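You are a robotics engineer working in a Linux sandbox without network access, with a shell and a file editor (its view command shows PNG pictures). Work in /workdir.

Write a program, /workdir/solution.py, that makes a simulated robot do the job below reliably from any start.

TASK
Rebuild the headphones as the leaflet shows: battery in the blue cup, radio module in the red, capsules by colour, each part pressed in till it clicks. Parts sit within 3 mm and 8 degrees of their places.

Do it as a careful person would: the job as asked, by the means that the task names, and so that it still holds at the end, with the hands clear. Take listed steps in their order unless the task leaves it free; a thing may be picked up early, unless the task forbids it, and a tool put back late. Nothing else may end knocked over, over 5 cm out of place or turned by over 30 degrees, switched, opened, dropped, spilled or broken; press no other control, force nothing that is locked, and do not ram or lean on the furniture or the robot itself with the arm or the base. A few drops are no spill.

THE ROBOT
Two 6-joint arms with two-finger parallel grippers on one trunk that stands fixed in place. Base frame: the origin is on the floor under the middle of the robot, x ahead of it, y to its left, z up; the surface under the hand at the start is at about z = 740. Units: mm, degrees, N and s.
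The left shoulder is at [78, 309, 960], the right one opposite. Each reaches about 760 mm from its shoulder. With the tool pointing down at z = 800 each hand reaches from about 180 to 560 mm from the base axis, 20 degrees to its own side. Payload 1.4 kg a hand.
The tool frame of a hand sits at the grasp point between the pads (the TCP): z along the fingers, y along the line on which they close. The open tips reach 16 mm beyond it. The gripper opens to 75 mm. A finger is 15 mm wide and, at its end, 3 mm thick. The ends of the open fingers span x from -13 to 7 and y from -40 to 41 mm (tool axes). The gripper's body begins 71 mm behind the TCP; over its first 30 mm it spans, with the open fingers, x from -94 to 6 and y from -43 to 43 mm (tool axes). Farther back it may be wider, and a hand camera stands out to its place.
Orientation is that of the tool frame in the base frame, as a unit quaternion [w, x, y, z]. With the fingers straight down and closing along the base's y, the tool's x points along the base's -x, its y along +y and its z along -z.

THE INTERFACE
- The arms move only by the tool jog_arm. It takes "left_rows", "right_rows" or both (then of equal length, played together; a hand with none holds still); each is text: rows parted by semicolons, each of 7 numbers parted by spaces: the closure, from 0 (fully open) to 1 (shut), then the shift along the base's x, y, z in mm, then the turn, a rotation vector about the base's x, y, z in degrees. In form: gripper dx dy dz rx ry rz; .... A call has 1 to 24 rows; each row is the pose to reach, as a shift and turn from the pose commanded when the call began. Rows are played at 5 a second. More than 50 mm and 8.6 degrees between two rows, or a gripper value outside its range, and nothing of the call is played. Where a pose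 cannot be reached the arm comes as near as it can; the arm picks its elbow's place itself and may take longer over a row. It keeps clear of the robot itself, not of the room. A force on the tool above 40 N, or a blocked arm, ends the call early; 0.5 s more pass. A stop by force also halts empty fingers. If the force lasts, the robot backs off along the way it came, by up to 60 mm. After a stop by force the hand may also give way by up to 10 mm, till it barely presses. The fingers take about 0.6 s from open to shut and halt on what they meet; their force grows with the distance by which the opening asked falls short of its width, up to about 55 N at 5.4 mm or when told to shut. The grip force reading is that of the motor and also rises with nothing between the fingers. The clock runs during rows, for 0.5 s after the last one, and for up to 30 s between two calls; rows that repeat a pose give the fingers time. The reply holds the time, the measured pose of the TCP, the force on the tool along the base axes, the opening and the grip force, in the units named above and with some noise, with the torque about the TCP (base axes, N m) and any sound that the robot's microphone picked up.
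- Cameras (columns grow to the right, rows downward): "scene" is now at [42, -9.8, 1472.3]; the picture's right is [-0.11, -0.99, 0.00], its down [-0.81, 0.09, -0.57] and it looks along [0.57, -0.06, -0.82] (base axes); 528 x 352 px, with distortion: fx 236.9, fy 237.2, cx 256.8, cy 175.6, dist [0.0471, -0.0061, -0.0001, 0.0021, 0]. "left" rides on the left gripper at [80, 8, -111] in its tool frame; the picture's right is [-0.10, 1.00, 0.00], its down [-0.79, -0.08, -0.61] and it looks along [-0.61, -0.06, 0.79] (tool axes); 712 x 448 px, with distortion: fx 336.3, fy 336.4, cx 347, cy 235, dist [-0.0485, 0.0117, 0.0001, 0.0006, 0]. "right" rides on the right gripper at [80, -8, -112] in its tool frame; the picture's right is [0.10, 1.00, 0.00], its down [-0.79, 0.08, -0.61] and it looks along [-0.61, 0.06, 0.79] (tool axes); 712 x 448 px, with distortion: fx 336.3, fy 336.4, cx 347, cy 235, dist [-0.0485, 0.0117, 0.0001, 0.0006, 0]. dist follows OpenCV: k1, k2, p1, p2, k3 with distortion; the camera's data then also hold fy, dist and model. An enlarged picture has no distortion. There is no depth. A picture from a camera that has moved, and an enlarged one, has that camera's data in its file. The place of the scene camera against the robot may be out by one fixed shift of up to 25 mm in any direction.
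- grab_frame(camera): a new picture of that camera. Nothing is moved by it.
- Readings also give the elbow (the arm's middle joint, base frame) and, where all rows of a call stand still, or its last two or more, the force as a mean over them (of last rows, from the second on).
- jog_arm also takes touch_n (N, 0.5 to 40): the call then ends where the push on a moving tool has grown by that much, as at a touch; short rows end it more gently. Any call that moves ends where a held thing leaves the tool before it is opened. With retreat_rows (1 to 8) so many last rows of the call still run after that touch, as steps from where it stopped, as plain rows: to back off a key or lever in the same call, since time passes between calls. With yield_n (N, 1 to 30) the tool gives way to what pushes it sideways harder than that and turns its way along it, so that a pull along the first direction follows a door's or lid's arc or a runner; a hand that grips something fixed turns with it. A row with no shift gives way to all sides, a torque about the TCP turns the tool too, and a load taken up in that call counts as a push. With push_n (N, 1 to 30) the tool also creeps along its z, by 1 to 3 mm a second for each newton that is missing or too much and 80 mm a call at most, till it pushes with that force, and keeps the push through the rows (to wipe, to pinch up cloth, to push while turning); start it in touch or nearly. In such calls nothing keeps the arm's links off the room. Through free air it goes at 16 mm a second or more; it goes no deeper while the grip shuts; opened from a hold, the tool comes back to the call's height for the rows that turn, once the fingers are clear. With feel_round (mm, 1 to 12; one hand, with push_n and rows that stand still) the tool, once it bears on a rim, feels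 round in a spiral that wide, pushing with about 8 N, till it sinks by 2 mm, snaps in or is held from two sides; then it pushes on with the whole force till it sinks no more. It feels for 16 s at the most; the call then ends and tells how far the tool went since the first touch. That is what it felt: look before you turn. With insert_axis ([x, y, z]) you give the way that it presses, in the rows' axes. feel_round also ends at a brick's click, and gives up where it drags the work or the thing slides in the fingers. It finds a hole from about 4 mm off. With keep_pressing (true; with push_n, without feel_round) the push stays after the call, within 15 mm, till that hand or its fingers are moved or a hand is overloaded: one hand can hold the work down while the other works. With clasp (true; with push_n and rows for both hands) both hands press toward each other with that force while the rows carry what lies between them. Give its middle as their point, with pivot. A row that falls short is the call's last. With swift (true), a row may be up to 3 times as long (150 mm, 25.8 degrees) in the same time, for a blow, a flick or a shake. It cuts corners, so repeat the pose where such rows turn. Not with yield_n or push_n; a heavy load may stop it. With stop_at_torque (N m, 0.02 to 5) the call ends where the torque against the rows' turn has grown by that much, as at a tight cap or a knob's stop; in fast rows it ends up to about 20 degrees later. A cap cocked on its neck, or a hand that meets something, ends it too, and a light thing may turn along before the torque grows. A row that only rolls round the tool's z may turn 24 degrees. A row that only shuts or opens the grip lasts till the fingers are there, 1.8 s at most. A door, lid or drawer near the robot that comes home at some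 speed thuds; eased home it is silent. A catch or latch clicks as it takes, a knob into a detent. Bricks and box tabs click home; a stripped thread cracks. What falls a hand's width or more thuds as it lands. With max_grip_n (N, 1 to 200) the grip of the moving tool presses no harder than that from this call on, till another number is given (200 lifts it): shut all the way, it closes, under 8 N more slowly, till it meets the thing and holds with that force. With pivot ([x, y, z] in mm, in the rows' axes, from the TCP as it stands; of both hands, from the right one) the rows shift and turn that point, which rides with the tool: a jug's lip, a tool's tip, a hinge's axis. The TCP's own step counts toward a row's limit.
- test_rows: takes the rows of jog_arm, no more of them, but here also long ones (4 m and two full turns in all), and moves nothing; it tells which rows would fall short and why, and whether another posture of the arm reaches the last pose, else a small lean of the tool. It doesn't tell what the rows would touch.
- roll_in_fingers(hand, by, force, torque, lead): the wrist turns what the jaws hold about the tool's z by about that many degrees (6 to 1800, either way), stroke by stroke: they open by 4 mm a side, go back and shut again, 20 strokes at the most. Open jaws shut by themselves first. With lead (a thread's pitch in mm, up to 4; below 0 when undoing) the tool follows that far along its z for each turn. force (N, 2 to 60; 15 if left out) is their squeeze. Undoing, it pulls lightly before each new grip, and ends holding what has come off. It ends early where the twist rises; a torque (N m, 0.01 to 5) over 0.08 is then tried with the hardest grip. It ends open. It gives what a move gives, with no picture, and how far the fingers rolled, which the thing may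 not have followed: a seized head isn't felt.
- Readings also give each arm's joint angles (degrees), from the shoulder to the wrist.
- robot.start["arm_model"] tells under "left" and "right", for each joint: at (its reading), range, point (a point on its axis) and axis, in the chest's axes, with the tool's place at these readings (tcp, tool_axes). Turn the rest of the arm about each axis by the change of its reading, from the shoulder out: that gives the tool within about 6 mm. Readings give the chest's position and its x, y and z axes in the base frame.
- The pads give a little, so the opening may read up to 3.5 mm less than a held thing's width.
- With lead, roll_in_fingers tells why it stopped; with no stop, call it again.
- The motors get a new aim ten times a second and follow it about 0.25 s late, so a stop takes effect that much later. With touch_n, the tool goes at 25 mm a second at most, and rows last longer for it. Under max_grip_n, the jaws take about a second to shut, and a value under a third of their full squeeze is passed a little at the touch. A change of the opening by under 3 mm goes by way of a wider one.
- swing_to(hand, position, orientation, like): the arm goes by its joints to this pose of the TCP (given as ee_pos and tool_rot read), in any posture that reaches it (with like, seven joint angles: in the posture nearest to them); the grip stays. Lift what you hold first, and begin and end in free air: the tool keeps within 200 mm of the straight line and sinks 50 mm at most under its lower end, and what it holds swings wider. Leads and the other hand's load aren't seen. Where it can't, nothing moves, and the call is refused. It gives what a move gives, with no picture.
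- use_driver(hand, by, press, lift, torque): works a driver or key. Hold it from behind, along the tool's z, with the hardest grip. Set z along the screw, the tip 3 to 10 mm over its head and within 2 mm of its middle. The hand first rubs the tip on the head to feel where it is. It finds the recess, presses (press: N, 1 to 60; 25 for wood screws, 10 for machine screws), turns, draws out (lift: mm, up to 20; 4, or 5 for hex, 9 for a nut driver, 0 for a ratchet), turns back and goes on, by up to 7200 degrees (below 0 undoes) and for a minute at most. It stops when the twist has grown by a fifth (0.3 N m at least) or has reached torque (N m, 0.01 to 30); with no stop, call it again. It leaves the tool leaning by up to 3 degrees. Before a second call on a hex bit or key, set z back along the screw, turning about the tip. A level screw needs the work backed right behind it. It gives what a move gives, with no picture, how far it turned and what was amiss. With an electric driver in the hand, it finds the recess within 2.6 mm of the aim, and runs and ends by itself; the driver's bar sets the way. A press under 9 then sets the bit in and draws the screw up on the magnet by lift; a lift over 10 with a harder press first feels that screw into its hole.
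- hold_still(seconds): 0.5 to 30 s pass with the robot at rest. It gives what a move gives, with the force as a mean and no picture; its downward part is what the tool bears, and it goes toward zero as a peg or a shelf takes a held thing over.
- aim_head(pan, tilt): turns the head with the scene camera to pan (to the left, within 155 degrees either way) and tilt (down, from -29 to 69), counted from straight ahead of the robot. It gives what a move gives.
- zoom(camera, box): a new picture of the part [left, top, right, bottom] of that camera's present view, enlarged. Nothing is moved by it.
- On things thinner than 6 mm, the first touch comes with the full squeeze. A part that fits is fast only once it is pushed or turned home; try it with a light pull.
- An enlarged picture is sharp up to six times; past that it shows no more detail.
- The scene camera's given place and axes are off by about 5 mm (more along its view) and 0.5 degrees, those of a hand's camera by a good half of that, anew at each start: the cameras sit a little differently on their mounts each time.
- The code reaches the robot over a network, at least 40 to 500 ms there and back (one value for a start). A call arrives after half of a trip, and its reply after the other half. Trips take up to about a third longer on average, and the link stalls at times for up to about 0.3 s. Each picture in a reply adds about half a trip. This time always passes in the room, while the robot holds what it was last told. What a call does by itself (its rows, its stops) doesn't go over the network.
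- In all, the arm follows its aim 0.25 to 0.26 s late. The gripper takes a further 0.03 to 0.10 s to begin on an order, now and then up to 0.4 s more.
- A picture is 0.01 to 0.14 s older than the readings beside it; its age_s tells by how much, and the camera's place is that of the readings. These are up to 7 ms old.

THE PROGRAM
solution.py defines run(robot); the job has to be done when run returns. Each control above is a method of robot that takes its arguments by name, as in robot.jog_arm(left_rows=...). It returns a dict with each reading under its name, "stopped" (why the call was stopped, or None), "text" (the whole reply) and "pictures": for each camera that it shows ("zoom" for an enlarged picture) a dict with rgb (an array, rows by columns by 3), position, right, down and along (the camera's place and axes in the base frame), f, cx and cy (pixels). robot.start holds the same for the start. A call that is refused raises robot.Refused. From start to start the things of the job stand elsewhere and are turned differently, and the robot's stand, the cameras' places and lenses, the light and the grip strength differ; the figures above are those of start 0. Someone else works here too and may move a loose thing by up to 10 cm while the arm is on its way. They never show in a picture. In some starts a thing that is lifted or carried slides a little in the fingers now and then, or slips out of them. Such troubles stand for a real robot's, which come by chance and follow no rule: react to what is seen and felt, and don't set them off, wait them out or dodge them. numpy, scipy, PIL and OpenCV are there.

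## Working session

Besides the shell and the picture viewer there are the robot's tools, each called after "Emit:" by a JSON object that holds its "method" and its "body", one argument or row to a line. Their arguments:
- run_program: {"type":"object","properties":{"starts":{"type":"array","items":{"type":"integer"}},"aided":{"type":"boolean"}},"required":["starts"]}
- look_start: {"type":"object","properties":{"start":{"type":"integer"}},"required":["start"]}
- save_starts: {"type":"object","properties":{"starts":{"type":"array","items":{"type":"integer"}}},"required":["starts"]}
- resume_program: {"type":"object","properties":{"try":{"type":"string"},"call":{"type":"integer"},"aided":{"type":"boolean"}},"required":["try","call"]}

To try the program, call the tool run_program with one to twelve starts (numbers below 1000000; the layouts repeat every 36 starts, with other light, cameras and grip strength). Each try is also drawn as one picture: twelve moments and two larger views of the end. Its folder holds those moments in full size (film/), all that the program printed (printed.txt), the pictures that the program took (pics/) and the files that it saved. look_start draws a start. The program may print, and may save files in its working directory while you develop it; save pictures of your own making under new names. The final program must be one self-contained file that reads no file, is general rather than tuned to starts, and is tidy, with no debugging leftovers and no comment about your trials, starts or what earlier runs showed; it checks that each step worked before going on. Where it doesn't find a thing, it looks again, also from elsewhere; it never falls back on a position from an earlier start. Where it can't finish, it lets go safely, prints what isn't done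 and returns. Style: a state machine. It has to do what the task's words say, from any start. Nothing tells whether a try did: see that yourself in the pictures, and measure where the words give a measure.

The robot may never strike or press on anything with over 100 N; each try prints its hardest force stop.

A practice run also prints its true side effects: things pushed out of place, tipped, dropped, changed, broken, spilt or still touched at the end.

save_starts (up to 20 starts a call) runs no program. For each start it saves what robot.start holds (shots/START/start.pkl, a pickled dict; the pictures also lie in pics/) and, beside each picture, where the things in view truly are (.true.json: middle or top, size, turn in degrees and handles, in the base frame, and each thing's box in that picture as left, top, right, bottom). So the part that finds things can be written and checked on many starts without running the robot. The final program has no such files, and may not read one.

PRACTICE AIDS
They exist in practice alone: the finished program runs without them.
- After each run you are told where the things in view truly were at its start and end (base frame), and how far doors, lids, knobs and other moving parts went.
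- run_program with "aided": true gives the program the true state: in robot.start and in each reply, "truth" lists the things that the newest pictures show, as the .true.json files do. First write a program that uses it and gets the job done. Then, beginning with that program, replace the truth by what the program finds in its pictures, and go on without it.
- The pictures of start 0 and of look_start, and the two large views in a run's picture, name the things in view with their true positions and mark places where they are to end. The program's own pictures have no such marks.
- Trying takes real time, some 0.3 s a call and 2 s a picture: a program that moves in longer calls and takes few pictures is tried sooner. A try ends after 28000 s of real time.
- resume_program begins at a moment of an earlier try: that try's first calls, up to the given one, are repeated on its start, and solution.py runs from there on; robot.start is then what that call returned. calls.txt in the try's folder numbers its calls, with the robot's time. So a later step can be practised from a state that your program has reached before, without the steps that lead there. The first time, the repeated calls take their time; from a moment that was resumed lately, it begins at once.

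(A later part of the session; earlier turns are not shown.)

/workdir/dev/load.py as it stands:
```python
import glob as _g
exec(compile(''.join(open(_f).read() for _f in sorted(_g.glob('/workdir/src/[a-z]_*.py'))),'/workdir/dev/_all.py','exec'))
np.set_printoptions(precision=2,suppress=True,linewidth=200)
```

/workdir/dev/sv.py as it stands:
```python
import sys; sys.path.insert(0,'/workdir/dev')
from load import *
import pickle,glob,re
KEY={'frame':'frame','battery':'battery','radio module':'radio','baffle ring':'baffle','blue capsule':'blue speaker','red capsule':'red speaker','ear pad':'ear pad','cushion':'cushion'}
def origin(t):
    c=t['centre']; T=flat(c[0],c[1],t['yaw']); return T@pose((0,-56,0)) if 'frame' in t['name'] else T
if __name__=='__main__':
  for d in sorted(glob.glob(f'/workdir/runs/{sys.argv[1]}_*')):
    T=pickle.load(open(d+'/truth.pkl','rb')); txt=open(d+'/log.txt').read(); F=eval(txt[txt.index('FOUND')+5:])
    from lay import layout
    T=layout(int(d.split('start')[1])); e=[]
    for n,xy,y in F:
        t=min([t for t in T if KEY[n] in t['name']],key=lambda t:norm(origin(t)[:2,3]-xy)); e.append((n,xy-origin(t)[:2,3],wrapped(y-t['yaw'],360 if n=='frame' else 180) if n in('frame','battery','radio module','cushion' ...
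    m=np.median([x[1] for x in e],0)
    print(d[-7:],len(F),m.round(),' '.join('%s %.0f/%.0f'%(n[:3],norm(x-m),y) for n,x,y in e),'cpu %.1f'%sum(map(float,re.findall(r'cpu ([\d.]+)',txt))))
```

```bash
cd /workdir; cat src/f_plan.py; cat src/b_shapes.py
```

```text
# ---------------------------------------------------------------------------- planning

PITCHES = (-24, -12, 0, 10, 19, 26, 32)
PLAY, LEAST_PLAY = 18.0, 9.0
HOVER = 45.0
HAND_CAMERA = [(x, y, z) for x, z in ((72, -96), (98, -116)) for y in (-20, 20)] + [(40, 0, -105)]
HAND_BODY = np.array([(x, y, -74) for x in (-92, -45, 4) for y in (-50, 0, 50)] + HAND_CAMERA, float)
HAND_ENVELOPE = np.array([(x, y, -45) for x in (-92, 4) for y in (-70, 70)] + HAND_CAMERA, float)
TRUNK_FRONT, TRUNK_TOP = 146.0, 862.0
DETOUR = 14.0


def room(points, posts):
    """The least distance of a set of points from the posts, for each set of a stack."""
    if not len(posts):
        return np.full(points.shape[:-2], 99.0)
    aside = norm(points[..., None, :2] - posts[:, :2]) - posts[:, 2]
    return np.maximum(aside, points[..., None, 2] - posts[:, 3]).min((-1, -2))


def reach_costs(side, tools):
    """How hard each tool pose is to reach, infinite where the joints or the trunk forbid it."""
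    envelope = apply(tools, HAND_ENVELOPE)
    clearance = np.maximum(envelope[..., 0] - TRUNK_FRONT, envelope[..., 2] - TRUNK_TOP).min(-1)
    return Posture(side, tools).strain() + np.where(clearance > 0, np.clip(6 - clearance / 5, 0, None), np.inf)


def hand_costs(side, tools, opening=None, loose=None, posts=None):
    """How awkward each tool pose is. The fingers keep off the loose posts, the rest off all posts."""
    costs = np.maximum(reach_costs(side, tools), Posture(side, raised(tools, HOVER)).strain())
    if posts is not None:
        able = np.isfinite(costs)
        body = apply(tools[able], HAND_BODY)
        fingers = apply(tools[able], np.vstack(finger_bodies(opening)[:4]))
        least = np.min([room(fingers, loose) + 7, room(body, posts), body[..., 2].min(-1) - TABLE - 12], 0)
        clear = (least > 6) & (fingers[..., 2].min(-1) > TABLE)
        costs[able] += np.where(clear, (np.clip(20 - least, 0, None) / 6) ** 2, np.inf)
    return costs


class Holds:
    """All the ways of holding a kind of thing: tools[turn, hold], in the thing's frame."""

    def __init__(self, kind, play=PLAY):
        ways = list(product(kind.grips, PITCHES))
        self.grips, self.turns = [grip for grip, _ in ways], kind.turns()
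        self.tools = self.turns[:, None] @ np.array([grip.tool(pitch) for grip, pitch in ways])
        self.own = np.array([grip.cost + (pitch / 17) ** 2 + 3 * (pitch < 0) for grip, pitch in ways])
        self.opening = max(grip.width for grip in self.grips) + play

    def costs(self, places, loose=None, posts=None):
        """costs[..., side, turn, hold] at a place or at each of a stack."""
        tools = places[..., None, None, :, :] @ self.tools
        rolled = (np.degrees(tools[..., 2, 1]) / 12) ** 2
        return np.stack([hand_costs(side, tools, self.opening, loose, posts) + rolled for side in SIDES], -3)

    def transfer(self, sources, goals):
        """The least cost of a transfer, from the costs at both ends. Detours count in steps of DETOUR."""
        goals = goals.min(-2)
        direct = (sources.min(-2) + goals + self.own).min((-1, -2))
        return np.where(np.isfinite(direct), np.minimum(direct, DETOUR - 4),
                        np.where(np.isfinite(goals.min((-1, -2))), DETOUR, 2 * DETOUR))


@dataclass
class Move:
    """One hand's handling of a thing.

    hold: the tool's pose in the thing's frame
    goal: where the thing goes; in the frame's frame if it is the seat of a step
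    """
    side: str
    thing: Thing
    width: float
    hold: np.ndarray
    goal: np.ndarray = None
    step: Step = None
    play: float = PLAY

    @property
    def opening(self):
        """How wide the fingers go round the thing. They stay shut where they only hook into it."""
        return self.width + self.play if self.width else 0.0


def between(start, end, count=8):
    """Poses of a thing on its way over the table."""
    return np.array([nudged(start, gap(start, end) * share) for share in np.linspace(0, 1, count)])


class Planner:
    """Chooses the hand and the hold for each step, and the moves that bring things within reach."""

    def __init__(self, world):
        self.world = world
        self.failures = {side: [] for side in SIDES}

    def forget_failures(self):
        for failures in self.failures.values():
            failures.clear()

    def penalties(self, side, tools):
        """Tool poses like one that has failed cost more, and are barred after a second failure."""
        count = np.zeros(tools.shape[:-2])
        for failed in self.failures[side]:
            alike = (tools[..., :3, :3] * failed[:3, :3]).sum((-1, -2)) > 1 + 2 * np.cos(np.radians(25))
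            count += alike & (norm(tools[..., :3, 3] - failed[:3, 3]) < 25)
        return np.where(count < 2, 4 * count, np.inf)

    def costs_at(self, holds, thing, place):
        """The costs of the holds with the thing at this place, given what stands around."""
        loose = self.world.obstacles(thing)
        posts = np.vstack([loose, thing.posts(place)])
        if place[2, 3] > TABLE + 1:
            loose = loose[norm(loose[:, :2] - place[:2, 3]) > 56]
        return holds.costs(place, loose, posts) + [self.penalties(side, place @ holds.tools) for side in SIDES]

    def transfer(self, thing, goal, step=None):
        """The best way of taking a part to a goal with one grip, or None."""
        place = self.world.frame.pose @ goal if step else goal
        play = PLAY if self.can_grip(thing, PLAY) else LEAST_PLAY
        holds = Holds(thing.kind, play)
        source, target = self.costs_at(holds, thing, thing.pose), self.costs_at(holds, thing, place)
        total = source.min(1) + target.min(1) + holds.own
        side, hold = np.unravel_index(total.argmin(), total.shape)
        if np.isfinite(total[side, hold]):
            first, last = source[side, :, hold].argmin(), target[side, :, hold].argmin()
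            return Move(list(SIDES)[side], thing, holds.grips[hold].width, holds.tools[first, hold],
                        goal @ holds.turns[last] @ inverse(holds.turns[first]), step, play)

    def outlook(self, steps, frames):
        """For each pose of the frame, the cost of each step and the part that suits the first."""
        costs, chosen = [], []
        for kind in dict.fromkeys(step.kind for step in steps):
            holds, own = Holds(kind), [step for step in steps if step.kind is kind]
            parts = [part for part in self.world.parts if part.kind is kind and part.found]
            seats = [holds.costs(frames @ step.seat) for step in own]
            table = np.array([[holds.transfer(holds.costs(part.pose), seat) for seat in seats] for part in parts])
            if len(parts) == 0:
                costs += [np.zeros(len(frames))] * len(own)
            elif len(parts) == len(own) == 2:
                crossed = table[0, 1] + table[1, 0] < table[0, 0] + table[1, 1]
                costs += [np.where(crossed, table[1 - i, i], table[i, i]) for i in range(2)]
                chosen.append(parts[int(crossed[0])])
            else:
                costs += list(table[0])
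                chosen.append(parts[0])
        return np.array(costs), chosen[0]

    def free_places(self, thing, places, margin):
        """Those of the places where the thing stands on known ground, clear of the others."""
        posts = thing.posts(places)
        grounded = (depth_in(self.world.ground, posts[..., :2]) - posts[..., 2]).min(-1) > -5
        return places[grounded & (spacing(posts, self.world.obstacles(thing)) > margin)]

    def spare_places(self, part):
        """Places on the table for a part, and how crowded each is."""
        world = self.world
        low, high = world.ground.min(0), world.ground.max(0)
        places = np.array([flat(*spot) for spot in world.random.uniform((*low, -180), (*high, 180), (600, 3))])
        places = self.free_places(part, places, 25)
        return places, np.clip(70 - spacing(part.posts(places), world.obstacles(part)), 0, None) / 15

    def lay_aside(self, move):
        """A move that sets the held part down, where it came from if that is free."""
        part = move.thing
        places, crowding = self.spare_places(part)
        if spacing(part.posts(level(part.pose)), self.world.obstacles(part)) > 5 or not len(places):
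            places, crowding = np.array([level(part.pose), *places]), np.append(-3, crowding)
        tools = places @ move.hold
        costs = hand_costs(move.side, tools) + self.penalties(move.side, tools) + crowding
        costs += norm(places[:, :2, 3] - part.pose[:2, 3]) / 100
        return Move(move.side, part, move.width, move.hold, places[costs.argmin()], None, move.play)

    def relay(self, part, step=None):
        """A transfer of the part to a free place, from which it can be taken to the step's seat, or None."""
        holds = Holds(part.kind, LEAST_PLAY)
        places, crowding = self.spare_places(part)
        if len(places):
            ends = [part.pose, self.world.frame.pose @ step.seat] if step else [part.pose]
            there = holds.costs(places)
            legs = np.array([holds.transfer(self.costs_at(holds, part, end), there) for end in ends])
            total = np.where(legs.max(0) < DETOUR, legs.sum(0) + crowding, np.inf)
            for best in np.argsort(total)[:8]:
                move = np.isfinite(total[best]) and self.transfer(part, places[best])
                if move:
                    return move

    def make_room(self, part):
        """A move that takes a close neighbour of the part away, or None."""
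        others = [other for other in self.world.parts if other.found and other is not part]
        for other in sorted(others, key=lambda other: spacing(part.posts(), other.posts())):
            move = spacing(part.posts(), other.posts()) < 35 and self.relay(other)
            if move:
                return move

    def shift_frame(self, steps):
        """A move of the frame that helps the first of the steps and most of the others, or None."""
        world, frame = self.world, self.world.frame
        start, middle = frame.pose, pose((0, 56, 0))
        shifts = world.random.uniform((-260, -200, 0, 0, 0, -130), (60, 200, 0, 0, 0, 130), (6000, 6))
        shifts *= world.random.uniform(0.2, 1, (6000, 1))
        places = np.array([nudged(start @ middle, shift) @ inverse(middle) for shift in shifts])
        places = np.array([start, *self.free_places(frame, places, 12)[:900]])
        paths = np.array([between(start @ middle, place @ middle) @ inverse(middle) for place in places])
        paths = paths[spacing(frame.posts(paths[:, 1:]), world.obstacles(frame)).min(1) > 5][:400]
        costs = self.outlook(steps, np.array([start, *paths[:, -1]]))[0]
        helps = costs[0, 1:] <= costs[0, 0] - 4 if costs[0, 0] > DETOUR else costs[0, 1:] < DETOUR
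        scores = np.where(helps, 2 * costs[0, 1:] + 0.5 * costs[1:, 1:].sum(0), np.inf)
        holds, options = Holds(frame.kind), []
        source = self.costs_at(holds, frame, start)
        for index in np.argsort(scores)[:60]:
            if np.isfinite(scores[index]):
                path = paths[index]
                total = (source + holds.costs(path).max(0) + self.costs_at(holds, frame, path[-1]) + holds.own)[:, 0]
                side, hold = np.unravel_index(total.argmin(), total.shape)
                effort = norm(gap(start, path[-1])[:3]) / 150 + total.min() / 2
                options.append((scores[index] + effort, Move(list(SIDES)[side], frame, holds.grips[hold].width,
                                                             holds.tools[0, hold], path[-1])))
        score, move = min(options, key=lambda option: option[0], default=(np.inf, None))
        return move if np.isfinite(score) else None

    def pull(self, thing):
        """A way of hooking the shut fingers into a thing that is too far to grip, and drawing it in."""
        world, options = self.world, []
        others, holds = world.obstacles(thing), Holds(thing.kind)
        for (x, radius, floor), side in product(thing.kind.holes, SIDES):
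            hole = apply(thing.pose, (x, 0, floor))
            outward = unit((hole - shoulder(side)) * (1, 1, 0))
            bearing = np.degrees(np.arctan2(outward[1], outward[0]))
            ways = list(product((20, 30, 38, 45, 50, 55), (0, 45, -45, 90, -90)))
            tools = np.array([pose(hole + (27 - radius) * outward + 3 * UP, (0, 0, bearing)) @ pose(turn=(0, -lean, 0))
                              @ tool_pose((0, 0, TIP), spin) for lean, spin in ways])
            for veer, length in product((0, 25, -25, 50, -50), (50, 80, 110, 140)):
                shift = pose(-length * apply(pose(turn=(0, 0, veer)), outward))
                path = between(thing.pose, shift @ thing.pose)
                costs = sum(hand_costs(side, where @ tools, 0, others, others) for where in (np.eye(4), shift))
                costs += self.penalties(side, tools) + [(lean / 20) ** 2 for lean, _ in ways]
                costs += abs(veer) / 25 + length / 100
                then = min((holds.costs(path[-1]) + holds.own).min(), 20)
                crowding = np.clip(20 - spacing(thing.posts(path[2:]), others).min(), 0, None) / 2
                options.append((costs.min() + 2 * then + crowding,
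                                Move(side, thing, 0, inverse(thing.pose) @ tools[costs.argmin()], path[-1])))
        score, move = min(options, key=lambda option: option[0], default=(np.inf, None))
        return move if np.isfinite(score) else None

    def can_grip(self, thing, play=LEAST_PLAY):
        return np.isfinite(self.costs_at(Holds(thing.kind, play), thing, thing.pose).min())

    def next_move(self, steps):
        """The next move towards the first of the steps: the step itself if it can be done."""
        step, frame = steps[0], self.world.frame
        costs, part = self.outlook(steps, frame.pose[None])
        part = next((other for other in self.world.things() if other.aloft and other.kind is step.kind), part)
        if not self.can_grip(part):
            return self.pull(part) or self.make_room(part)
        move = self.transfer(part, step.seat, step)
        if not move and (costs[1:-1] < DETOUR).all():
            move = self.relay(part, step)
        return (move or self.shift_frame(steps) or self.relay(part, step) or self.make_room(part)
                or self.pull(frame))

# ---------------------------------------------------------------------------- shapes

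@dataclass
class Shape:
    """What a camera can see of a thing.

    edges: (points, tangents, outward directions, colour on the inner side)
    bodies: (corners of a convex body, its colour), seen by their outline
    tubes: (x, y, inner radius, outer radius, bottom, top), which hide what lies behind them
    rims: circular edges that show only on the side that is nearer to the eye
    """
    edges: list = field(default_factory=list)
    bodies: list = field(default_factory=list)
    tubes: list = field(default_factory=list)
    rims: list = field(default_factory=list)

    def __add__(self, other):
        return Shape(self.edges + other.edges, self.bodies + other.bodies, self.tubes + other.tubes,
                     self.rims + other.rims)

    def moved(self, x, y, z):
        shift = np.array([x, y, z], float)
        return Shape([(points + shift, *rest) for points, *rest in self.edges],
                     [(corners + shift, colour) for corners, colour in self.bodies],
                     [(a + x, b + y, inner, outer, low + z, high + z)
                      for a, b, inner, outer, low, high in self.tubes],
                     [(points + shift, *rest) for points, *rest in self.rims])

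    def hidden(self, points, eye):
        """Which of the points a tube hides from the eye."""
        result = np.zeros(len(points), bool)
        slope = (eye[:2] - points[:, :2]) / np.maximum(eye[2] - points[:, 2:], 1.0)
        for x, y, inner, outer, low, high in self.tubes:
            first, last = np.maximum(low - points[:, 2], 0.4), high - points[:, 2]
            foot = points[:, :2] - (x, y)
            nearest = -(foot * slope).sum(1) / np.maximum((slope ** 2).sum(1), 1e-9)
            radii = [norm(foot + slope * rise[:, None])
                     for rise in (np.clip(nearest, first, np.maximum(first, last)), first, last)]
            result |= (last > first) & (radii[0] < outer) & (np.maximum(*radii[1:]) > inner)
        return result

    def seen_from(self, eye):
        """Points, tangents, outward directions and colours of the edges that the eye sees."""
        pieces = self.edges + [(*outline(corners, eye), colour) for corners, colour in self.bodies]
        for points, tangents, outward, colour in self.rims:
            near = dot(outward, eye - points.mean(0)) > 0.15 * norm(eye - points.mean(0))
            pieces.append((points[near], tangents[near], outward[near], colour))
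        points, tangents, outward = (np.vstack([piece[i] for piece in pieces]) for i in range(3))
        colours = np.repeat([piece[3] for piece in pieces], [len(piece[0]) for piece in pieces])
        shown = ~self.hidden(points, eye)
        return points[shown], tangents[shown], outward[shown], colours[shown]

    def count(self, placed):
        """How many edge points it shows at this pose in a camera."""
        return len(self.seen_from(inverse(placed)[:3, 3])[0])


def hull_of(points):
    return cv2.convexHull(points.astype(np.float32))[:, 0]


def depth_in(hull, points):
    """How far the points lie inside a flat convex hull."""
    sides = unit(np.roll(hull, -1, 0) - hull)
    return dot(points[..., None, :] - hull, np.column_stack([-sides[:, 1], sides[:, 0]])).min(-1)


def outline(corners, eye, count=72):
    """Evenly spread points on the outline of a convex body, with their directions."""
    ahead = unit(corners.mean(0) - eye)
    across = np.linalg.svd(ahead[None])[2][1:]
    rays = corners - eye
    drawn = 1000 * rays @ across.T / (rays @ ahead)[:, None]
    hull = cv2.convexHull(drawn.astype(np.float32), returnPoints=False)[:, 0]
    following = np.roll(hull, -1)
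    lengths = norm(drawn[following] - drawn[hull])
    ends = np.cumsum(lengths)
    along = (np.arange(count) + 0.5) / count * ends[-1]
    side = np.searchsorted(ends, along)
    stretch = corners[following[side]] - corners[hull[side]]
    points = corners[following[side]] - stretch * ((ends[side] - along) / lengths[side])[:, None]
    return points, unit(stretch), unit(points - corners.mean(0))


def circle(radius, z, colour, count=56, outward=None):
    angles = (np.arange(count) + 0.5) * 2 * np.pi / count
    radial = np.column_stack([np.cos(angles), np.sin(angles), np.zeros(count)])
    across = radial if outward is None else np.tile(np.array(outward, float), (count, 1))
    return radial * radius + (0, 0, z), np.cross((0, 0, 1), radial), across, colour


def line(start, end, outward, colour, count=6):
    start, end = np.array(start, float), np.array(end, float)
    points = start + (np.arange(count)[:, None] + 0.5) / count * (end - start)
    return points, np.tile(unit(end - start), (count, 1)), np.tile(np.array(outward, float), (count, 1)), colour


def lathe(*profile):
    """Corners of a round body, from (radius, height) pairs."""
    return np.vstack([circle(radius, z, None, 48)[0] for radius, z in profile])


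def block(length, width, height, rounding):
    """Corners of a box with rounded edges."""
    steps = np.radians([0, 30, 60, 90])
    ball = np.array([(np.cos(e) * np.cos(a), np.cos(e) * np.sin(a), np.sin(e)) for e in steps for a in steps])
    corner = np.array([length, width, height]) / 2 - rounding + rounding * ball
    signs = [(a, b, c) for a in (1, -1) for b in (1, -1) for c in (1, -1)]
    return np.vstack([corner * sign for sign in signs]) + (0, 0, height / 2)
```

```bash
cd /workdir; cat src/d_arm.py; cat src/a_head.py
```

```text
# ---------------------------------------------------------------------------- the robot

SIDES = {"left": 1, "right": -1}
UPPER_ARM, FOREARM, FOREARM_BEND, WRIST_LINK = 264.0, 252.2, 13.77, 74.0
WRIST = np.array([-44.0, 0.0, -166.3])
FULL_OPENING, TIP = 75.0, 16.0
TRAVEL_HEIGHT = TABLE + 115
MOST_ROWS = 24
FREE_LAG = 15.0


def shoulder(side):
    return np.array([60.0, 300.0 * SIDES[side], 960.0])


def within_reach(spot):
    """Whether a stretched arm gets as far as this spot of the table."""
    return any(norm(spot - shoulder(side)[:2]) < 740 for side in SIDES)


def tool_pose(position, yaw, pitch=0.0, roll=0.0):
    """Fingers down and closing across the direction yaw, their tips swung that way by pitch."""
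    return pose(position, (0, 0, yaw)) @ pose(turn=(0, -pitch, 0)) @ pose(turn=(roll, 0, 0)) @ pose(turn=(0, 180, 0))


class Posture:
    """The angles and axes of the six joints that put the tool at a pose, or at each of a stack."""

    def __init__(self, side, tool):
        base, wrist, along = shoulder(side), apply(tool, WRIST), tool[..., :3, 2]
        outward = unit((wrist - base) * (1, 1, 0))
        across = np.cross(UP, outward)

        def heading(angle):
            return np.sin(angle)[..., None] * outward + np.cos(angle)[..., None] * UP

        pitch = np.arctan2(dot(along, outward), -along[..., 2])
        ahead = heading(np.pi / 2 - pitch)
        root, knuckle = base + 20 * outward, wrist + WRIST_LINK * heading(-pitch)
        self.span = norm(knuckle - root)
        span = np.clip(self.span, 50, UPPER_ARM + FOREARM - 0.5)
        lift = (np.arctan2(dot(knuckle - root, outward), knuckle[..., 2] - root[..., 2])
                - np.arccos((UPPER_ARM ** 2 + span ** 2 - FOREARM ** 2) / (2 * UPPER_ARM * span)))
        bend = (np.arccos((span ** 2 - UPPER_ARM ** 2 - FOREARM ** 2) / (2 * UPPER_ARM * FOREARM))
                + np.radians(FOREARM_BEND))
        self.angles = np.degrees([np.arctan2(outward[..., 1], outward[..., 0]), lift, bend,
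                                  np.pi - pitch - lift - bend, np.arcsin(dot(along, across)),
                                  np.arctan2(-dot(tool[..., :3, 1], ahead), -dot(tool[..., :3, 0], ahead))])
        self.points = [base, root, root + UPPER_ARM * heading(lift), knuckle, wrist, wrist]
        self.axes = [UP, across, across, across, -ahead, along]

    def motions(self, point):
        """The step of the tool at the point for one degree of each joint."""
        return np.vstack([np.radians(np.cross(self.axes, point - np.array(self.points))).T, np.transpose(self.axes)])

    def strain(self):
        """0 for an easy posture, growing towards the joints' limits, and infinite past them."""
        bend, wrist, roll = self.angles[2], self.angles[3], abs(self.angles[5])
        near = [(self.span - 465) / 40, (bend - 135) / 27, (wrist - 70) / 15, (roll - 60) / 51]
        worst = np.clip(np.max(near, 0), 0, None)
        return np.where(worst < 1, 2 * worst ** 2, np.inf)


def finger_bodies(opening):
    """Convex pieces that contain the fingers and the gripper's body, in the tool's frame."""
    levels = ((TIP, -7, 3), (-10, -24, 7), (-40, -44, 19), (-71, -75, 36))
    rings = [np.array([(x, opening / 2 + y, z) for x in (back, 7) for y in (0, thickness)])
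             for z, back, thickness in levels]
    fingers = [np.vstack(pair) * (1, sign, 1) for pair in zip(rings, rings[1:]) for sign in (1, -1)]
    return fingers + [np.array([(x, y, z) for x in (-94, 6) for y in (-60, 60) for z in (-68, -80)])]


FINGERS = Shape([line(np.multiply(start, (1, sign, 1)), np.multiply(end, (1, sign, 1)),
                      np.multiply(outward, (1, sign, 1)), "dark", count)
                 for sign in (1, -1) for start, end, outward, count in (
                     ((6, 40.32, 13), (6, 43.36, -4), (0, 1, 0), 16),
                     ((6, 44.54, -12), (6, 53.69, -34), (0, 1, 0), 16),
                     ((-10.66, 37.5, 8), (-34.84, 37.5, -28), (-1, 0, 1), 24),
                     ((4.59, 38.2, 15.5), (4.59, 39.4, 15.5), (1, 0, 1), 4))])


class Belief:
    """One Kalman filter for the errors of the arms and cameras and for the places of the things."""

    def __init__(self):
        self.mean, self.covariance = np.zeros(0), np.zeros((0, 0))

    def add(self, spreads):
        slots = len(self.mean) + np.arange(len(spreads))
        self.mean = np.pad(self.mean, (0, len(slots)))
        self.covariance = np.pad(self.covariance, (0, len(slots)))
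        self.loosen(slots, spreads)
        return slots

    def loosen(self, slots, spreads, keep=1.0):
        self.mean[slots] *= keep
        self.covariance[slots] *= keep
        self.covariance[:, slots] *= keep
        self.covariance[slots, slots] += np.square(spreads)

    def spread(self, slots, gradient):
        return gradient @ self.covariance[np.ix_(slots, slots)] @ gradient.T

    def update(self, slots, gradient, information, pull):
        """Takes in a measurement of gradient @ errors[slots], given in information form."""
        shared = self.covariance[:, slots] @ gradient.T
        gain = shared @ np.linalg.inv(np.eye(6) + information @ self.spread(slots, gradient))
        self.mean += gain @ pull
        self.covariance -= gain @ information @ shared.T
        self.covariance = (self.covariance + self.covariance.T) / 2


class Link:
    """The robot, with a count of the catches that its microphone heard take, less those that gave."""

    def __init__(self, robot):
        self.robot, self.start, self.clicks = robot, robot.start, 0

    def call(self, control, **arguments):
        reply = getattr(self.robot, control)(**arguments)
        for sound in re.findall(r"snap|click|pop", reply["text"].partition("heard:")[2]):
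            self.clicks += -1 if sound == "pop" else 1
        return reply

    def picture(self, camera):
        return self.call("grab_frame", camera=camera)["pictures"][camera]

    def enlarged(self, camera, low, high):
        return self.call("zoom", camera=camera, box=np.round([*low, *high]).tolist())["pictures"]["zoom"]


class Head:
    """The scene camera."""

    def __init__(self, link, belief):
        self.link, self.belief = link, belief
        self.slots = belief.add([14] * 3 + [0.6] * 3)
        self.read = np.eye(4)

    def camera(self):
        """Its true pose, and how that depends on its errors."""
        return nudged(self.read, self.belief.mean[self.slots]), np.eye(6)

    def shoot(self):
        """The whole view, and enlarged pieces of the table in front of the robot."""
        picture = self.link.picture("scene")
        self.read, balance = camera_pose(picture), white_balance(picture["rgb"])
        views = [View(picture, balance)]
        corners = [(x, y, TABLE) for x in (200, 820) for y in (-380, 380)]
        pixels = np.clip(views[0].project(apply(inverse(self.read), corners)), 0, views[0].size - 1)
        low, high = pixels.min(0), pixels.max(0)
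        for tile in np.ndindex(2, 2):
            start = low + (high - low) * tile * 0.48
            views.append(View(self.link.enlarged("scene", start, start + (high - low) * 0.52), balance))
        return Shot(views)


class Arm:
    """An arm with its hand and camera. Poses handed to it are true ones, not readings.

    Its errors, six of each: base, joint zeros, sag under the hand's weight, backlash, tool,
    a jitter of the joints that is new with every move, and a rest that changes from place to place.
    """
    SAG = np.array([0, 0.03, 0, 0.32, 0.4, 0])
    BACKLASH = np.array([0.18, 0, 0, 0, 0, 0])
    SPREADS = np.array([[10, 6, 5, 0.5, 0.8, 0.1], [0.7, 1.0, 1.0, 2.8, 2.0, 2.5], [0, 0.03, 0.05, 0.15, 0.15, 0],
                        [0.08, 0.02, 0.02, 0.03, 0.08, 0.1], [1.5, 1.5, 1.5, 0.3, 0.3, 0.3],
                        [0.07, 0.02, 0.02, 0.03, 0.03, 0.05], [0.4, 0.4, 0.4, 0.12, 0.12, 0.12]])

    def __init__(self, link, side, belief):
        self.link, self.side, self.belief = link, side, belief
        self.slots = belief.add(self.SPREADS.ravel())
        self.closure, self.slack = 0.0, np.zeros(6)
        self.read = self.aim = self.pose_in(link.start)
        self.opening = link.start[side + "_opening"]
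        self.given_mount = self.mount = inverse(self.read) @ camera_pose(link.start["pictures"][side])
        self.parked = False

    def pose_in(self, reply):
        quaternion = np.roll(reply[self.side + "_tool_rot"], -1)
        return pose(reply[self.side + "_ee_pos"], Rotation.from_quat(quaternion).as_rotvec(degrees=True))

    def note(self, reply):
        """Takes in the readings of a reply."""
        read, self.opening = self.pose_in(reply), reply[self.side + "_opening"]
        step = gap(self.read, read)
        swing = Posture(self.side, read).angles - Posture(self.side, self.read).angles
        self.slack = np.clip(self.slack - swing / self.BACKLASH[0], -1, 1)
        for row, way in ((-2, 3), (-1, 250)):
            keep = np.exp(-(norm(step[:3]) + 4 * norm(step[3:])) / way)
            self.belief.loosen(self.slots.reshape(-1, 6)[row], self.SPREADS[row] * np.sqrt(1 - keep ** 2), keep)
        self.read = read

    def truly(self, read):
        """The true pose of the tool at this reading, and how it depends on the arm's errors."""
        base, zeros, sags, lashes, tool_error, jitter, rest = self.belief.mean[self.slots].reshape(-1, 6)
        posture = Posture(self.side, read)
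        load = -posture.motions(apply(read, (0, 0, -100)))[2]
        turns = zeros + (self.SAG + sags) * load + (self.BACKLASH + lashes) * self.slack + jitter
        joints = [(shoulder(self.side), base)] + [
            (point, (0, 0, 0, *(axis * turn))) for point, axis, turn in zip(posture.points, posture.axes, turns)]
        tool = read @ pose(tool_error[:3], tool_error[3:])
        for point, step in reversed(joints):
            tool = pose(point + step[:3], step[3:]) @ pose(-point) @ tool
        motions = posture.motions(read[:3, 3])
        return nudged(tool, rest), np.hstack([carried(read[:3, 3] - shoulder(self.side)), motions, motions * load,
                                              motions * self.slack, in_axes(tool).T, motions, np.eye(6)])

    @property
    def tool(self):
        return self.truly(self.read)[0]

    def reading_for(self, target):
        read = target
        for _ in range(3):
            read = nudged(read, gap(self.truly(read)[0], target))
        return read

    def camera(self):
        tool, gradient = self.truly(self.read)
        return tool @ self.mount, carried(tool[:3, :3] @ self.mount[:3, 3]) @ gradient

    def shoot(self, detail=None):
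        """The whole view, and an enlarged piece around the point detail."""
        self.note(self.link.call("hold_still", seconds=0.5))
        picture = self.link.picture(self.side)
        balance = white_balance(picture["rgb"])
        views = [View(picture, balance)]
        if detail is not None:
            half = views[0].size / 6
            middle = np.clip(views[0].project(apply(inverse(self.camera()[0]), detail)), half, views[0].size - half - 1)
            views.append(View(self.link.enlarged(self.side, middle - half, middle + half), balance))
        return Shot(views, [apply(inverse(self.mount), body) for body in finger_bodies(self.opening)])

    def measure_mount(self, shot):
        """Finds how the camera sits on the hand from the outline of the open fingers."""
        bare, given = Shot(shot.views), inverse(self.given_mount)
        spread = np.diag([3.0] * 3 + [0.3] * 3) ** 2
        fit = max((bare.fit(FINGERS, bare.slide(FINGERS, given @ pose((0, 0, z)), 9)[1], given, spread)
                   for z in (-6, -2, 2, 6)), key=lambda fit: fit.count)
        if fit.share > 0.6:
            self.mount = inverse(fit.pose)
        return fit.share > 0.6

    def play(self, aims, pace=(35, 7.5)):
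        """Plays aims (in the readings' terms) at so many mm and degrees a row. False if it falls short."""
        rows = []
        for start, end in zip([self.aim] + aims, aims):
            step = gap(start, end)
            count = int(max(norm(step[:3]) / pace[0], norm(step[3:]) / pace[1])) + 1
            rows += [nudged(start, step * (i + 1) / count) for i in range(count)]
        rows, later = rows[:MOST_ROWS], rows[MOST_ROWS:]
        text = ";".join(" ".join(f"{x:.3f}" for x in (self.closure, *gap(self.aim, row))) for row in rows)
        reply = self.link.call("jog_arm", **{self.side + "_rows": text})
        self.note(reply)
        self.parked = False
        short = "out of reach" in reply["text"]
        self.aim = self.read if reply["stopped"] or short else rows[-1]
        miss = gap(self.aim, rows[-1])
        if reply["stopped"] or norm(miss[:3]) > 30 or norm(miss[3:]) > 10:
            return False
        return self.play(later, pace) if later else not short

    @property
    def lag(self):
        """How far the tool stands above its aim. The soft joints press in proportion to it."""
        return self.read[2, 3] - self.aim[2, 3]

    @property
    def blocked(self):
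        return norm(gap(self.aim, self.read)[:3]) > FREE_LAG

    def set_opening(self, opening):
        self.closure = float(np.clip(1 - opening / FULL_OPENING, 0, 1))
        self.play([self.aim] * 3)

    def shift(self, step, pace=2.5):
        """Moves the aim by a small step."""
        return self.play([nudged(self.aim, np.asarray(step, float))], (pace, pace / 3))

    def go(self, target, pace=8):
        """Moves in a straight line."""
        return self.play([self.reading_for(target)], (pace, pace / 3))

    def stir(self, radius):
        """Circles and wriggles round the aim, less and less, which also frees the joints from their friction."""
        beats = np.arange(18)
        steps = np.column_stack([np.cos(beats), np.sin(beats), np.zeros((18, 3)), np.sin(1.4 * beats) / 3])
        return self.play([nudged(self.aim, step) for step in steps * np.linspace(radius, 0, 18)[:, None]])

    def settle(self, target, aside=2.0, above=2.5):
        """Moves to a near target, and puts right what the soft joints fall short by. Returns the rest."""
        for gain in (1.0, 0.7, 0.7, 0.7):
            rest = gap(self.tool, target)
            off_level = abs(rest[2]) > above
            if norm(rest[:2]) < aside and norm(rest[3:]) < 1 and not off_level:
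                break
            if not self.shift(gain * rest * (1, 1, off_level, 1, 1, 1), 4) or self.blocked:
                break
        return gap(self.tool, target)

    def lower(self, height):
        """Lowers the TCP to the height, or till it is held up. Returns how much is left."""
        for _ in range(40):
            before = self.tool[2, 3]
            if before < height + 1 or not self.shift((0, 0, -np.clip(before - height, 2, 8), 0, 0, 0), 4):
                break
            if self.blocked and before - self.tool[2, 3] < 1.5:
                break
        return self.tool[2, 3] - height

    def route(self, start, end, height):
        """Poses from over start to over end, swung round the shoulder with the TCP at least so high."""
        base = shoulder(self.side)

        def polar(tool):
            offset = tool[:3, 3] - base
            bearing = np.degrees(np.arctan2(offset[1], offset[0]))
            yaw, pitch, roll = Rotation.from_matrix(tool[:3, :3] * (-1, 1, -1)).as_euler("ZYX", degrees=True)
            return np.array([bearing, norm(offset[:2]), max(tool[2, 3], height), wrapped(yaw - bearing), -pitch, roll])

        first, last = polar(start), polar(end)
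        count = int(max(norm(end[:3, 3] - start[:3, 3]) / 28, abs(last - first)[[0, 3, 4, 5]].sum() / 7)) + 2
        poses, farthest = [], max(500, Posture(self.side, end).span)
        for bearing, radius, z, turn, pitch, roll in np.linspace(first, last, count):
            outward = np.array([np.cos(np.radians(bearing)), np.sin(np.radians(bearing)), 0])
            tool = tool_pose(base * (1, 1, 0) + radius * outward + z * UP, bearing + turn, pitch, roll)
            for _ in range(70):
                posture = Posture(self.side, tool)
                cramped = posture.angles[3] > 85
                if posture.span < farthest and not cramped:
                    break
                tool = pose(-3 * (UP if cramped and tool[2, 3] > height + 3 else outward)) @ tool
            poses.append(tool)
        return poses

    def travel(self, target, height=TRAVEL_HEIGHT):
        """Rises to the height, swings over the target and comes down to it. False if it does not get there."""
        target = self.reading_for(target)
        height += self.read[2, 3] - self.tool[2, 3]
        top = self.route(self.read, self.read, height)[0]
        if top[2, 3] > self.read[2, 3] + 8:
            self.play([top], (15, 5))
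            if self.read[2, 3] < top[2, 3] - 22:
                return False
        route = self.route(self.aim, target, height)
        down = [nudged(target, gap(target, route[-1]) * share) for share in (0.5, 0.2, 0.05, 0)]
        self.play(route + down)
        miss = gap(self.read, target)
        arrived = norm(miss[:3]) < 25 and norm(miss[3:]) < 10
        if arrived:
            self.aim = self.read
        return arrived

    def park(self):
        sign = SIDES[self.side]
        if not self.parked:
            self.parked = self.travel(tool_pose((250, 520 * sign, 940), 45 * sign), TABLE + 170)
"""Rebuilds the cordless headphones in the order of the leaflet.

The things are found by fitting their outlines to the pictures, and one filter learns from these
fits both where the things lie and how the arms' readings err. The state machine, Job, then takes
each part to its seat and presses it in till the microphone hears it click.

Units are mm, degrees and N. Poses are 4 x 4 matrices. The pose of a thing has its origin in the
middle of its foot; that of the frame lies between the cups, x towards the red cup and y towards
the band.
"""
import re
from dataclasses import dataclass, field
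from itertools import product

import cv2
import numpy as np
from scipy.linalg import block_diag
from scipy.spatial.transform import Rotation

TABLE = 740.0
UP = np.array([0.0, 0.0, 1.0])


# ---------------------------------------------------------------------------- poses

def pose(shift=(0, 0, 0), turn=(0, 0, 0)):
    """The pose with this position and rotation vector."""
    matrix = np.eye(4)
    matrix[:3, :3] = cv2.Rodrigues(np.radians(np.asarray(turn, float)))[0]
    matrix[:3, 3] = shift
    return matrix


def flat(x, y, yaw=0.0, z=TABLE):
    return pose((x, y, z), (0, 0, yaw))


def twist(matrix):
    """Position and rotation vector of a pose."""
    turn = Rotation.from_matrix(matrix[:3, :3]).as_rotvec(degrees=True)
    return np.concatenate([matrix[:3, 3], turn])


def inverse(matrix):
    result = np.eye(4)
    result[:3, :3] = matrix[:3, :3].T
    result[:3, 3] = -matrix[:3, 3] @ matrix[:3, :3]
    return result


def apply(matrix, points):
    """Points under a pose. A stack of poses gives a stack of results."""
    points = np.asarray(points, float)
    shift = matrix[..., :3, 3] if points.ndim == 1 or matrix.ndim == 2 else matrix[..., None, :3, 3]
    return points @ np.swapaxes(matrix[..., :3, :3], -1, -2) + shift


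def raised(matrix, height):
    return pose((0, 0, height)) @ matrix


def nudged(matrix, step):
    """The pose shifted, and turned about its own origin, along the outer axes."""
    result = pose(turn=step[3:]) @ matrix
    result[:3, 3] = matrix[:3, 3] + step[:3]
    return result


def gap(start, end):
    """The step for which nudged(start, step) is end."""
    step = twist(end @ inverse(start))
    step[:3] = end[:3, 3] - start[:3, 3]
    return step


def carried(lever):
    """Turns a small step at one point into the same step at a point that lies lever from it."""
    matrix = np.eye(6)
    matrix[:3, 3:] = np.radians(np.cross(np.eye(3), lever)).T
    return matrix


def in_axes(matrix):
    """Turns a small step along the outer axes into one along the axes of the pose."""
    return np.kron(np.eye(2), matrix[:3, :3].T)


def yaw_of(matrix):
    return np.degrees(np.arctan2(matrix[1, 0], matrix[0, 0]))


def wrapped(angle, period=360.0):
    return (angle + period / 2) % period - period / 2


def norm(vectors):
    return np.linalg.norm(vectors, axis=-1)


def dot(first, second):
    return (first * second).sum(-1)


def unit(vectors):
    return vectors / np.maximum(norm(vectors), 1e-9)[..., None]
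```

```bash
cd /workdir; python3 dev/brief.py 040 | cut -c1-220; ls runs/040_start61 runs/040_start61/ov | head -40; wc -l runs/040_start{61,5003,5015}/log.txt
```

```text
040_start5003  [battery l26] [radio mod r0] 
 baffle ri l19 #113 search(baffl T) 
 baffle ri l32 #128 STOP(stopped in row 10 (left hand): the held thing left) RECOVER SCAN #134 search(baffl F) NOTE aloft baffle ring True 0.99 177 [532.4 20. 763.8 -10.5 -4.3 -3.3] cpu 0.7 
 baffle ri l19 
 baffle ri l19 #150 search(baffl F) 
 baffle ri r26 WITHDRAW WITHDRAW PUT_BACK SET_DOWN 
 baffle ri r26 WITHDRAW WITHDRAW PUT_BACK SET_DOWN 
 baffle ri r32 WITHDRAW WITHDRAW PUT_BACK SET_DOWN 
 baffle ri r32 #300 STOP(stopped in row 12 (right hand): the held thing lef) NOTE travel failed [ 5.2 49.4 2.7 -0.5 -0.6 -5.5] RECOVER SCAN #305 search(baffl F) NOTE aloft baffle ring True 1.00 177 [ 522.7 -113.9 765.6 0
 baffle ri r32 NOTE slid [ 1.4 -0.1 -1.1 0.6 -0. 0.1] WITHDRAW WITHDRAW PUT_BACK SET_DOWN 
 baffle ri l0 RECOVER SCAN #366 search(baffl T) 
 baffle ri l0 #381 search(frame F) PUT_BACK SET_DOWN HUNT #401 search(frame T) #401 search(baffl F) #401 search(baffl F) 
 baffle ri l19 
 baffle ri l19 
 baffle ri l19 WITHDRAW WITHDRAW PUT_BACK SET_DOWN 
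 baffle ri l0 WITHDRAW WITHDRAW PUT_BACK SET_DOWN GIVE_UP END real 983 cpu 40
040_start5006  [battery r0] [radio mod r0] [baffle ri l0] [baffle ri r0] [blue caps r10] [red capsu r0] [ear pad l0] 
 ear pad r0 insert: snap APPROACH insert: snap FINISH END real 653 cpu 22
040_start5009  [battery l0] [radio mod r10] [baffle ri l0] [baffle ri r0] [blue caps l0] [red capsu r0] [ear pad l0] [ear pad r0] 
 cushion r0 [ 2. -243. 0. 0. -0. 64.] #322 search(cushi T) 
 cushion l0 [ -26. -201. 0. 0. -0. 42.] SET_DOWN APPROACH insert: snap FINISH END real 862 cpu 23
040_start5012  [battery l19] [radio mod r19] [baffle ri l0] [baffle ri r0] [blue caps l19] [red capsu r0] 
 ear pad l30 [-136. 32. 0. 0. 0. 0.] [ear pad l10] 
 ear pad r-30 [-139. -18. 0. 0. 0. 0.] [ear pad r0] 
 frame l10 [-34. 33. 0. -0. -0. 77.] APPROACH insert: snap FINISH END real 920 cpu 25
040_start5015 
 battery r19 #39 search(batte F) HUNT #43 search(batte T) [battery r19] [radio mod r0] [baffle ri l26] [baffle ri r0] [blue caps r26] [red capsu r10] [ear pad l32] 
 ear pad r26 insert: snap pop NOCLICK 
 ear pad r0 #333 held(T 0.64 [-2.9, -1.0, 2.5, 0.7, -5.6, -0.1]) NOTE slid [-2.9 -1. 2.5 0.7 -5.6 -0.1] #337 held(T 0.68 [-1.2, -0.5, 2.5, 1.4, -1.5, 0.6]) NOTE slid [-1.2 -0.5 2.5 1.4 -1.5 0.6] #337 search(frame F) PUT_
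040_start5018  [battery r0] [radio mod r0] [baffle ri l0] [baffle ri r0] [blue caps l0] [red capsu r0] [ear pad l0] [ear pad r0] 
 frame r19 [-24. -65. 0. 0. -0. -60.] APPROACH insert: snap FINISH END real 765 cpu 25
040_start5021  [battery l10] [radio mod r26] [baffle ri l0] [baffle ri r26] [blue caps l0] [red capsu r26] [ear pad l0] 
 ear pad r26 #294 search(ear T) 
 ear pad r26 insert: snap APPROACH insert: snap FINISH END real 694 cpu 25
040_start5024  [battery l10] [radio mod r10] [baffle ri l0] 
 baffle ri r0 insert: o snap [blue caps l0] [red capsu r19] [ear pad l32] 
 ear pad r0 #299 held(T 0.57 [-2.6, -0.2, -0.6, 0.4, 0.1, -1.2]) insert: snap 
 frame l10 [-42. 102. 0. -0. 0. 79.] APPROACH insert: snap FINISH END real 840 cpu 25
040_start5027  [battery l0] [radio mod r10] [baffle ri l0] [baffle ri r0] [blue caps l0] [red capsu r0] [ear pad l0] [ear pad r0] 
 cushion l0 [146. 268. -0. 0. -0. 11.] SET_DOWN APPROACH insert: snap FINISH END real 799 cpu 22
040_start5031  [battery r32] 
 radio mod r26 insert: o o snap [baffle ri r0] 
 frame r10 [ 3. 153. 0. 0. 0. 65.] 
 baffle ri l32 #169 held(T 0.69 [-0.1, -0.6, 0.0, -0.2, -0.7, 0.5]) insert: snap 
 blue caps l32 insert: o o o o WITHDRAW insert: o o o o WITHDRAW PUT_BACK SET_DOWN 
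 blue caps r32 insert: o snap 
 frame r19 [ -22. -136. 0. 0. -0. -61.] [red capsu r26] [ear pad l32] 
 ear pad r-30 [-140. 0. 0. 0. 0. 0.] 
 ear pad r26 insert: snap APPROACH insert: snap FINISH END real 1147 cpu 36
040_start5035 
 battery l0 #45 search(batte F) HUNT #49 search(batte T) [battery l10] [radio mod r0] [baffle ri l0] 
 baffle ri r0 insert: o snap [blue caps l0] [red capsu r0] 
 ear pad l0 #291 held(T 0.77 [6.0, 3.3, 10.6, -9.8, 7.4, 0.6]) NOTE slid [ 6. 3.3 10.6 -9.8 7.4 0.6] PUT_BACK SET_DOWN [ear pad l0] [ear pad r0] 
 frame l0 [-2. 56. 0. -0. 0. 88.] APPROACH insert: snap FINISH END real 839 cpu 31
040_start61  [battery l10] 
 radio mod r26 #87SHORT NOTE travel failed [16.5 2.9 25.1 1.9 -3.2 -0.2] PUT_BACK SET_DOWN 
 radio mod r19 #113 held(T 0.62 [0.8, 0.0, 0.1, -0.0, -0.0, 0.1]) NOTE travel failed [11.5 4.9 25.2 1.7 -3.4 -0.3] PUT_BACK SET_DOWN 
 radio mod l32 #155 held(T 0.57 [-0.2, -0.0, -0.0, -0.0, 0.0, 0.1]) insert: snap pop NOCLICK #174 search(radio F) HUNT #178 search(radio F) #178 search(radio F) SCAN #185 search(radio F) #185 search(radio F) #185 search(
runs/040_start61:
calls.txt
film
film.png
log.txt
ov
pics
printed.txt
recs.pkl
solution.py

runs/040_start61/ov:
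0012.jpg
0016.jpg
0021.jpg
0028.jpg
0031.jpg
0035.jpg
0042.jpg
0045.jpg
0051.jpg
0055.jpg
0059.jpg
0071.jpg
0077.jpg
0080.jpg
0085.jpg
0101.jpg
0105.jpg
0108.jpg
0113.jpg
0117.jpg
0120.jpg
0137.jpg
0144.jpg
0147.jpg
0155.jpg
0159.jpg
0162.jpg
0174.jpg
  1390 runs/040_start61/log.txt
   808 runs/040_start5003/log.txt
  1556 runs/040_start5015/log.txt
  3754 total
```

```bash
cd /workdir; cat dev/devjob.py | cut -c1-200
```

```text
"""dev-only runner: logs states and compares with truth"""
import sys; sys.path.insert(0,'/workdir/dev')
import load, devlog, pickle, time, traceback
from load import *
from sv import KEY,origin
def tr(L,name): return [t for t in L.truth if KEY[name] in t['name'] or (name=='frame' and t['name'].endswith('headphones'))]
def main(robot,stop=lambda job,state:False,hook=None):
    L=devlog.install(vars(load),robot); job=Job(L); L.job=job
    sh=Job.see_held
    def see_held(self,shot,*a):
        old=self.held; ok=sh(self,shot,*a); f=shot.last
        L.p('    held',ok>.45,'share %.2f n %d'%(f.share,f.count),'change',gap(old,self.held).round(1),'vs nominal',gap(inverse(self.move.hold),self.held).round(1))
        if a[0] is SLID: L.p('    NOTE slid',gap(old,self.held).round(1))
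        L.draw(shot,self.move.thing.kind.shape,f.pose,(255,0,255))
        L.recs.append((L.n,'held '+self.move.thing.kind.name,f.pose,list(shot.covers),f.share))
        return ok
    Job.see_held=see_held
    tv=Arm.travel
    def travel(self,target,*a):
        ok=tv(self,target,*a); L.p('    ' +('travel' if ok else 'NOTE travel failed'),gap(self.tool,target).round(1)); return ok
    Arm.travel=travel
    la=World.look_around
    def look_around(self,*a):
        L.quiet=True; m=la(self,*a); L.quiet=False
        if m: L.p('    NOTE neighbour moved')
        return m
    World.look_around=look_around
    mm=Arm.measure_mount
    def measure_mount(self,shot):
        ok=mm(self,shot); L.p('    mount',ok,gap(self.given_mount,self.mount).round(2)); return ok
    Arm.measure_mount=measure_mount
    pl=Arm.play; job.pressing=False
    def play(self,*a,**k):
        r=pl(self,*a,**k)
        if job.pressing: L.p('        rest',gap(self.tool,job.target).round(1),'lag',gap(self.aim,self.read)[:3].round(1))
        return r
    Arm.play=play
    pd=Job.press_down
    def press_down(self):
        job.pressing=True; pd(self); job.pressing=False
    Job.press_down=press_down
    if hook: hook(L,job)
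    state=job.set_up; t0=time.time()
    try:
        while state and not stop(job,state):
            m=job.move
            L.p('STATE',state.__name__,'real %.0f'%(time.time()-t0),*((m.side,m.thing.kind.name,m.width,'pitch %.0f'%(np.degrees(np.arccos(-m.hold[2,2]))*(1 if m.hold[2,0]<=1e-6 else -1)),m.step and m
            name=state.__name__; state=state()
            if name in('inspect',):
                L.p('    CLICKED',job.clicked(),'off [0.1 0 0 0 0 0]')
                F=[t for t in L.truth if 'frame' in t['name'] or t['name'].endswith('headphones')]
                for t in L.truth:
                    if F and (KEY[job.move.thing.kind.name] in t['name'] or t is F[0]) and any(k in t['name'] for k in list(KEY.values())+['headphones']) and norm(np.subtract(t['centre'],F[0]['centre'
                        L.p('    TRUTH',t['name'],t['centre'],t.get('yaw'),t.get('tilt'),t.get('foot_top_z'),apply(inverse(origin(F[0])),t['centre']).round(1))
    except Exception:
        L.p(traceback.format_exc()); print(traceback.format_exc()[-600:])
    pickle.dump(L.recs,open('recs.pkl','wb'))
    L.p('END real %.0f cpu %.0f'%(time.time()-t0,time.process_time()-L.t0))
```

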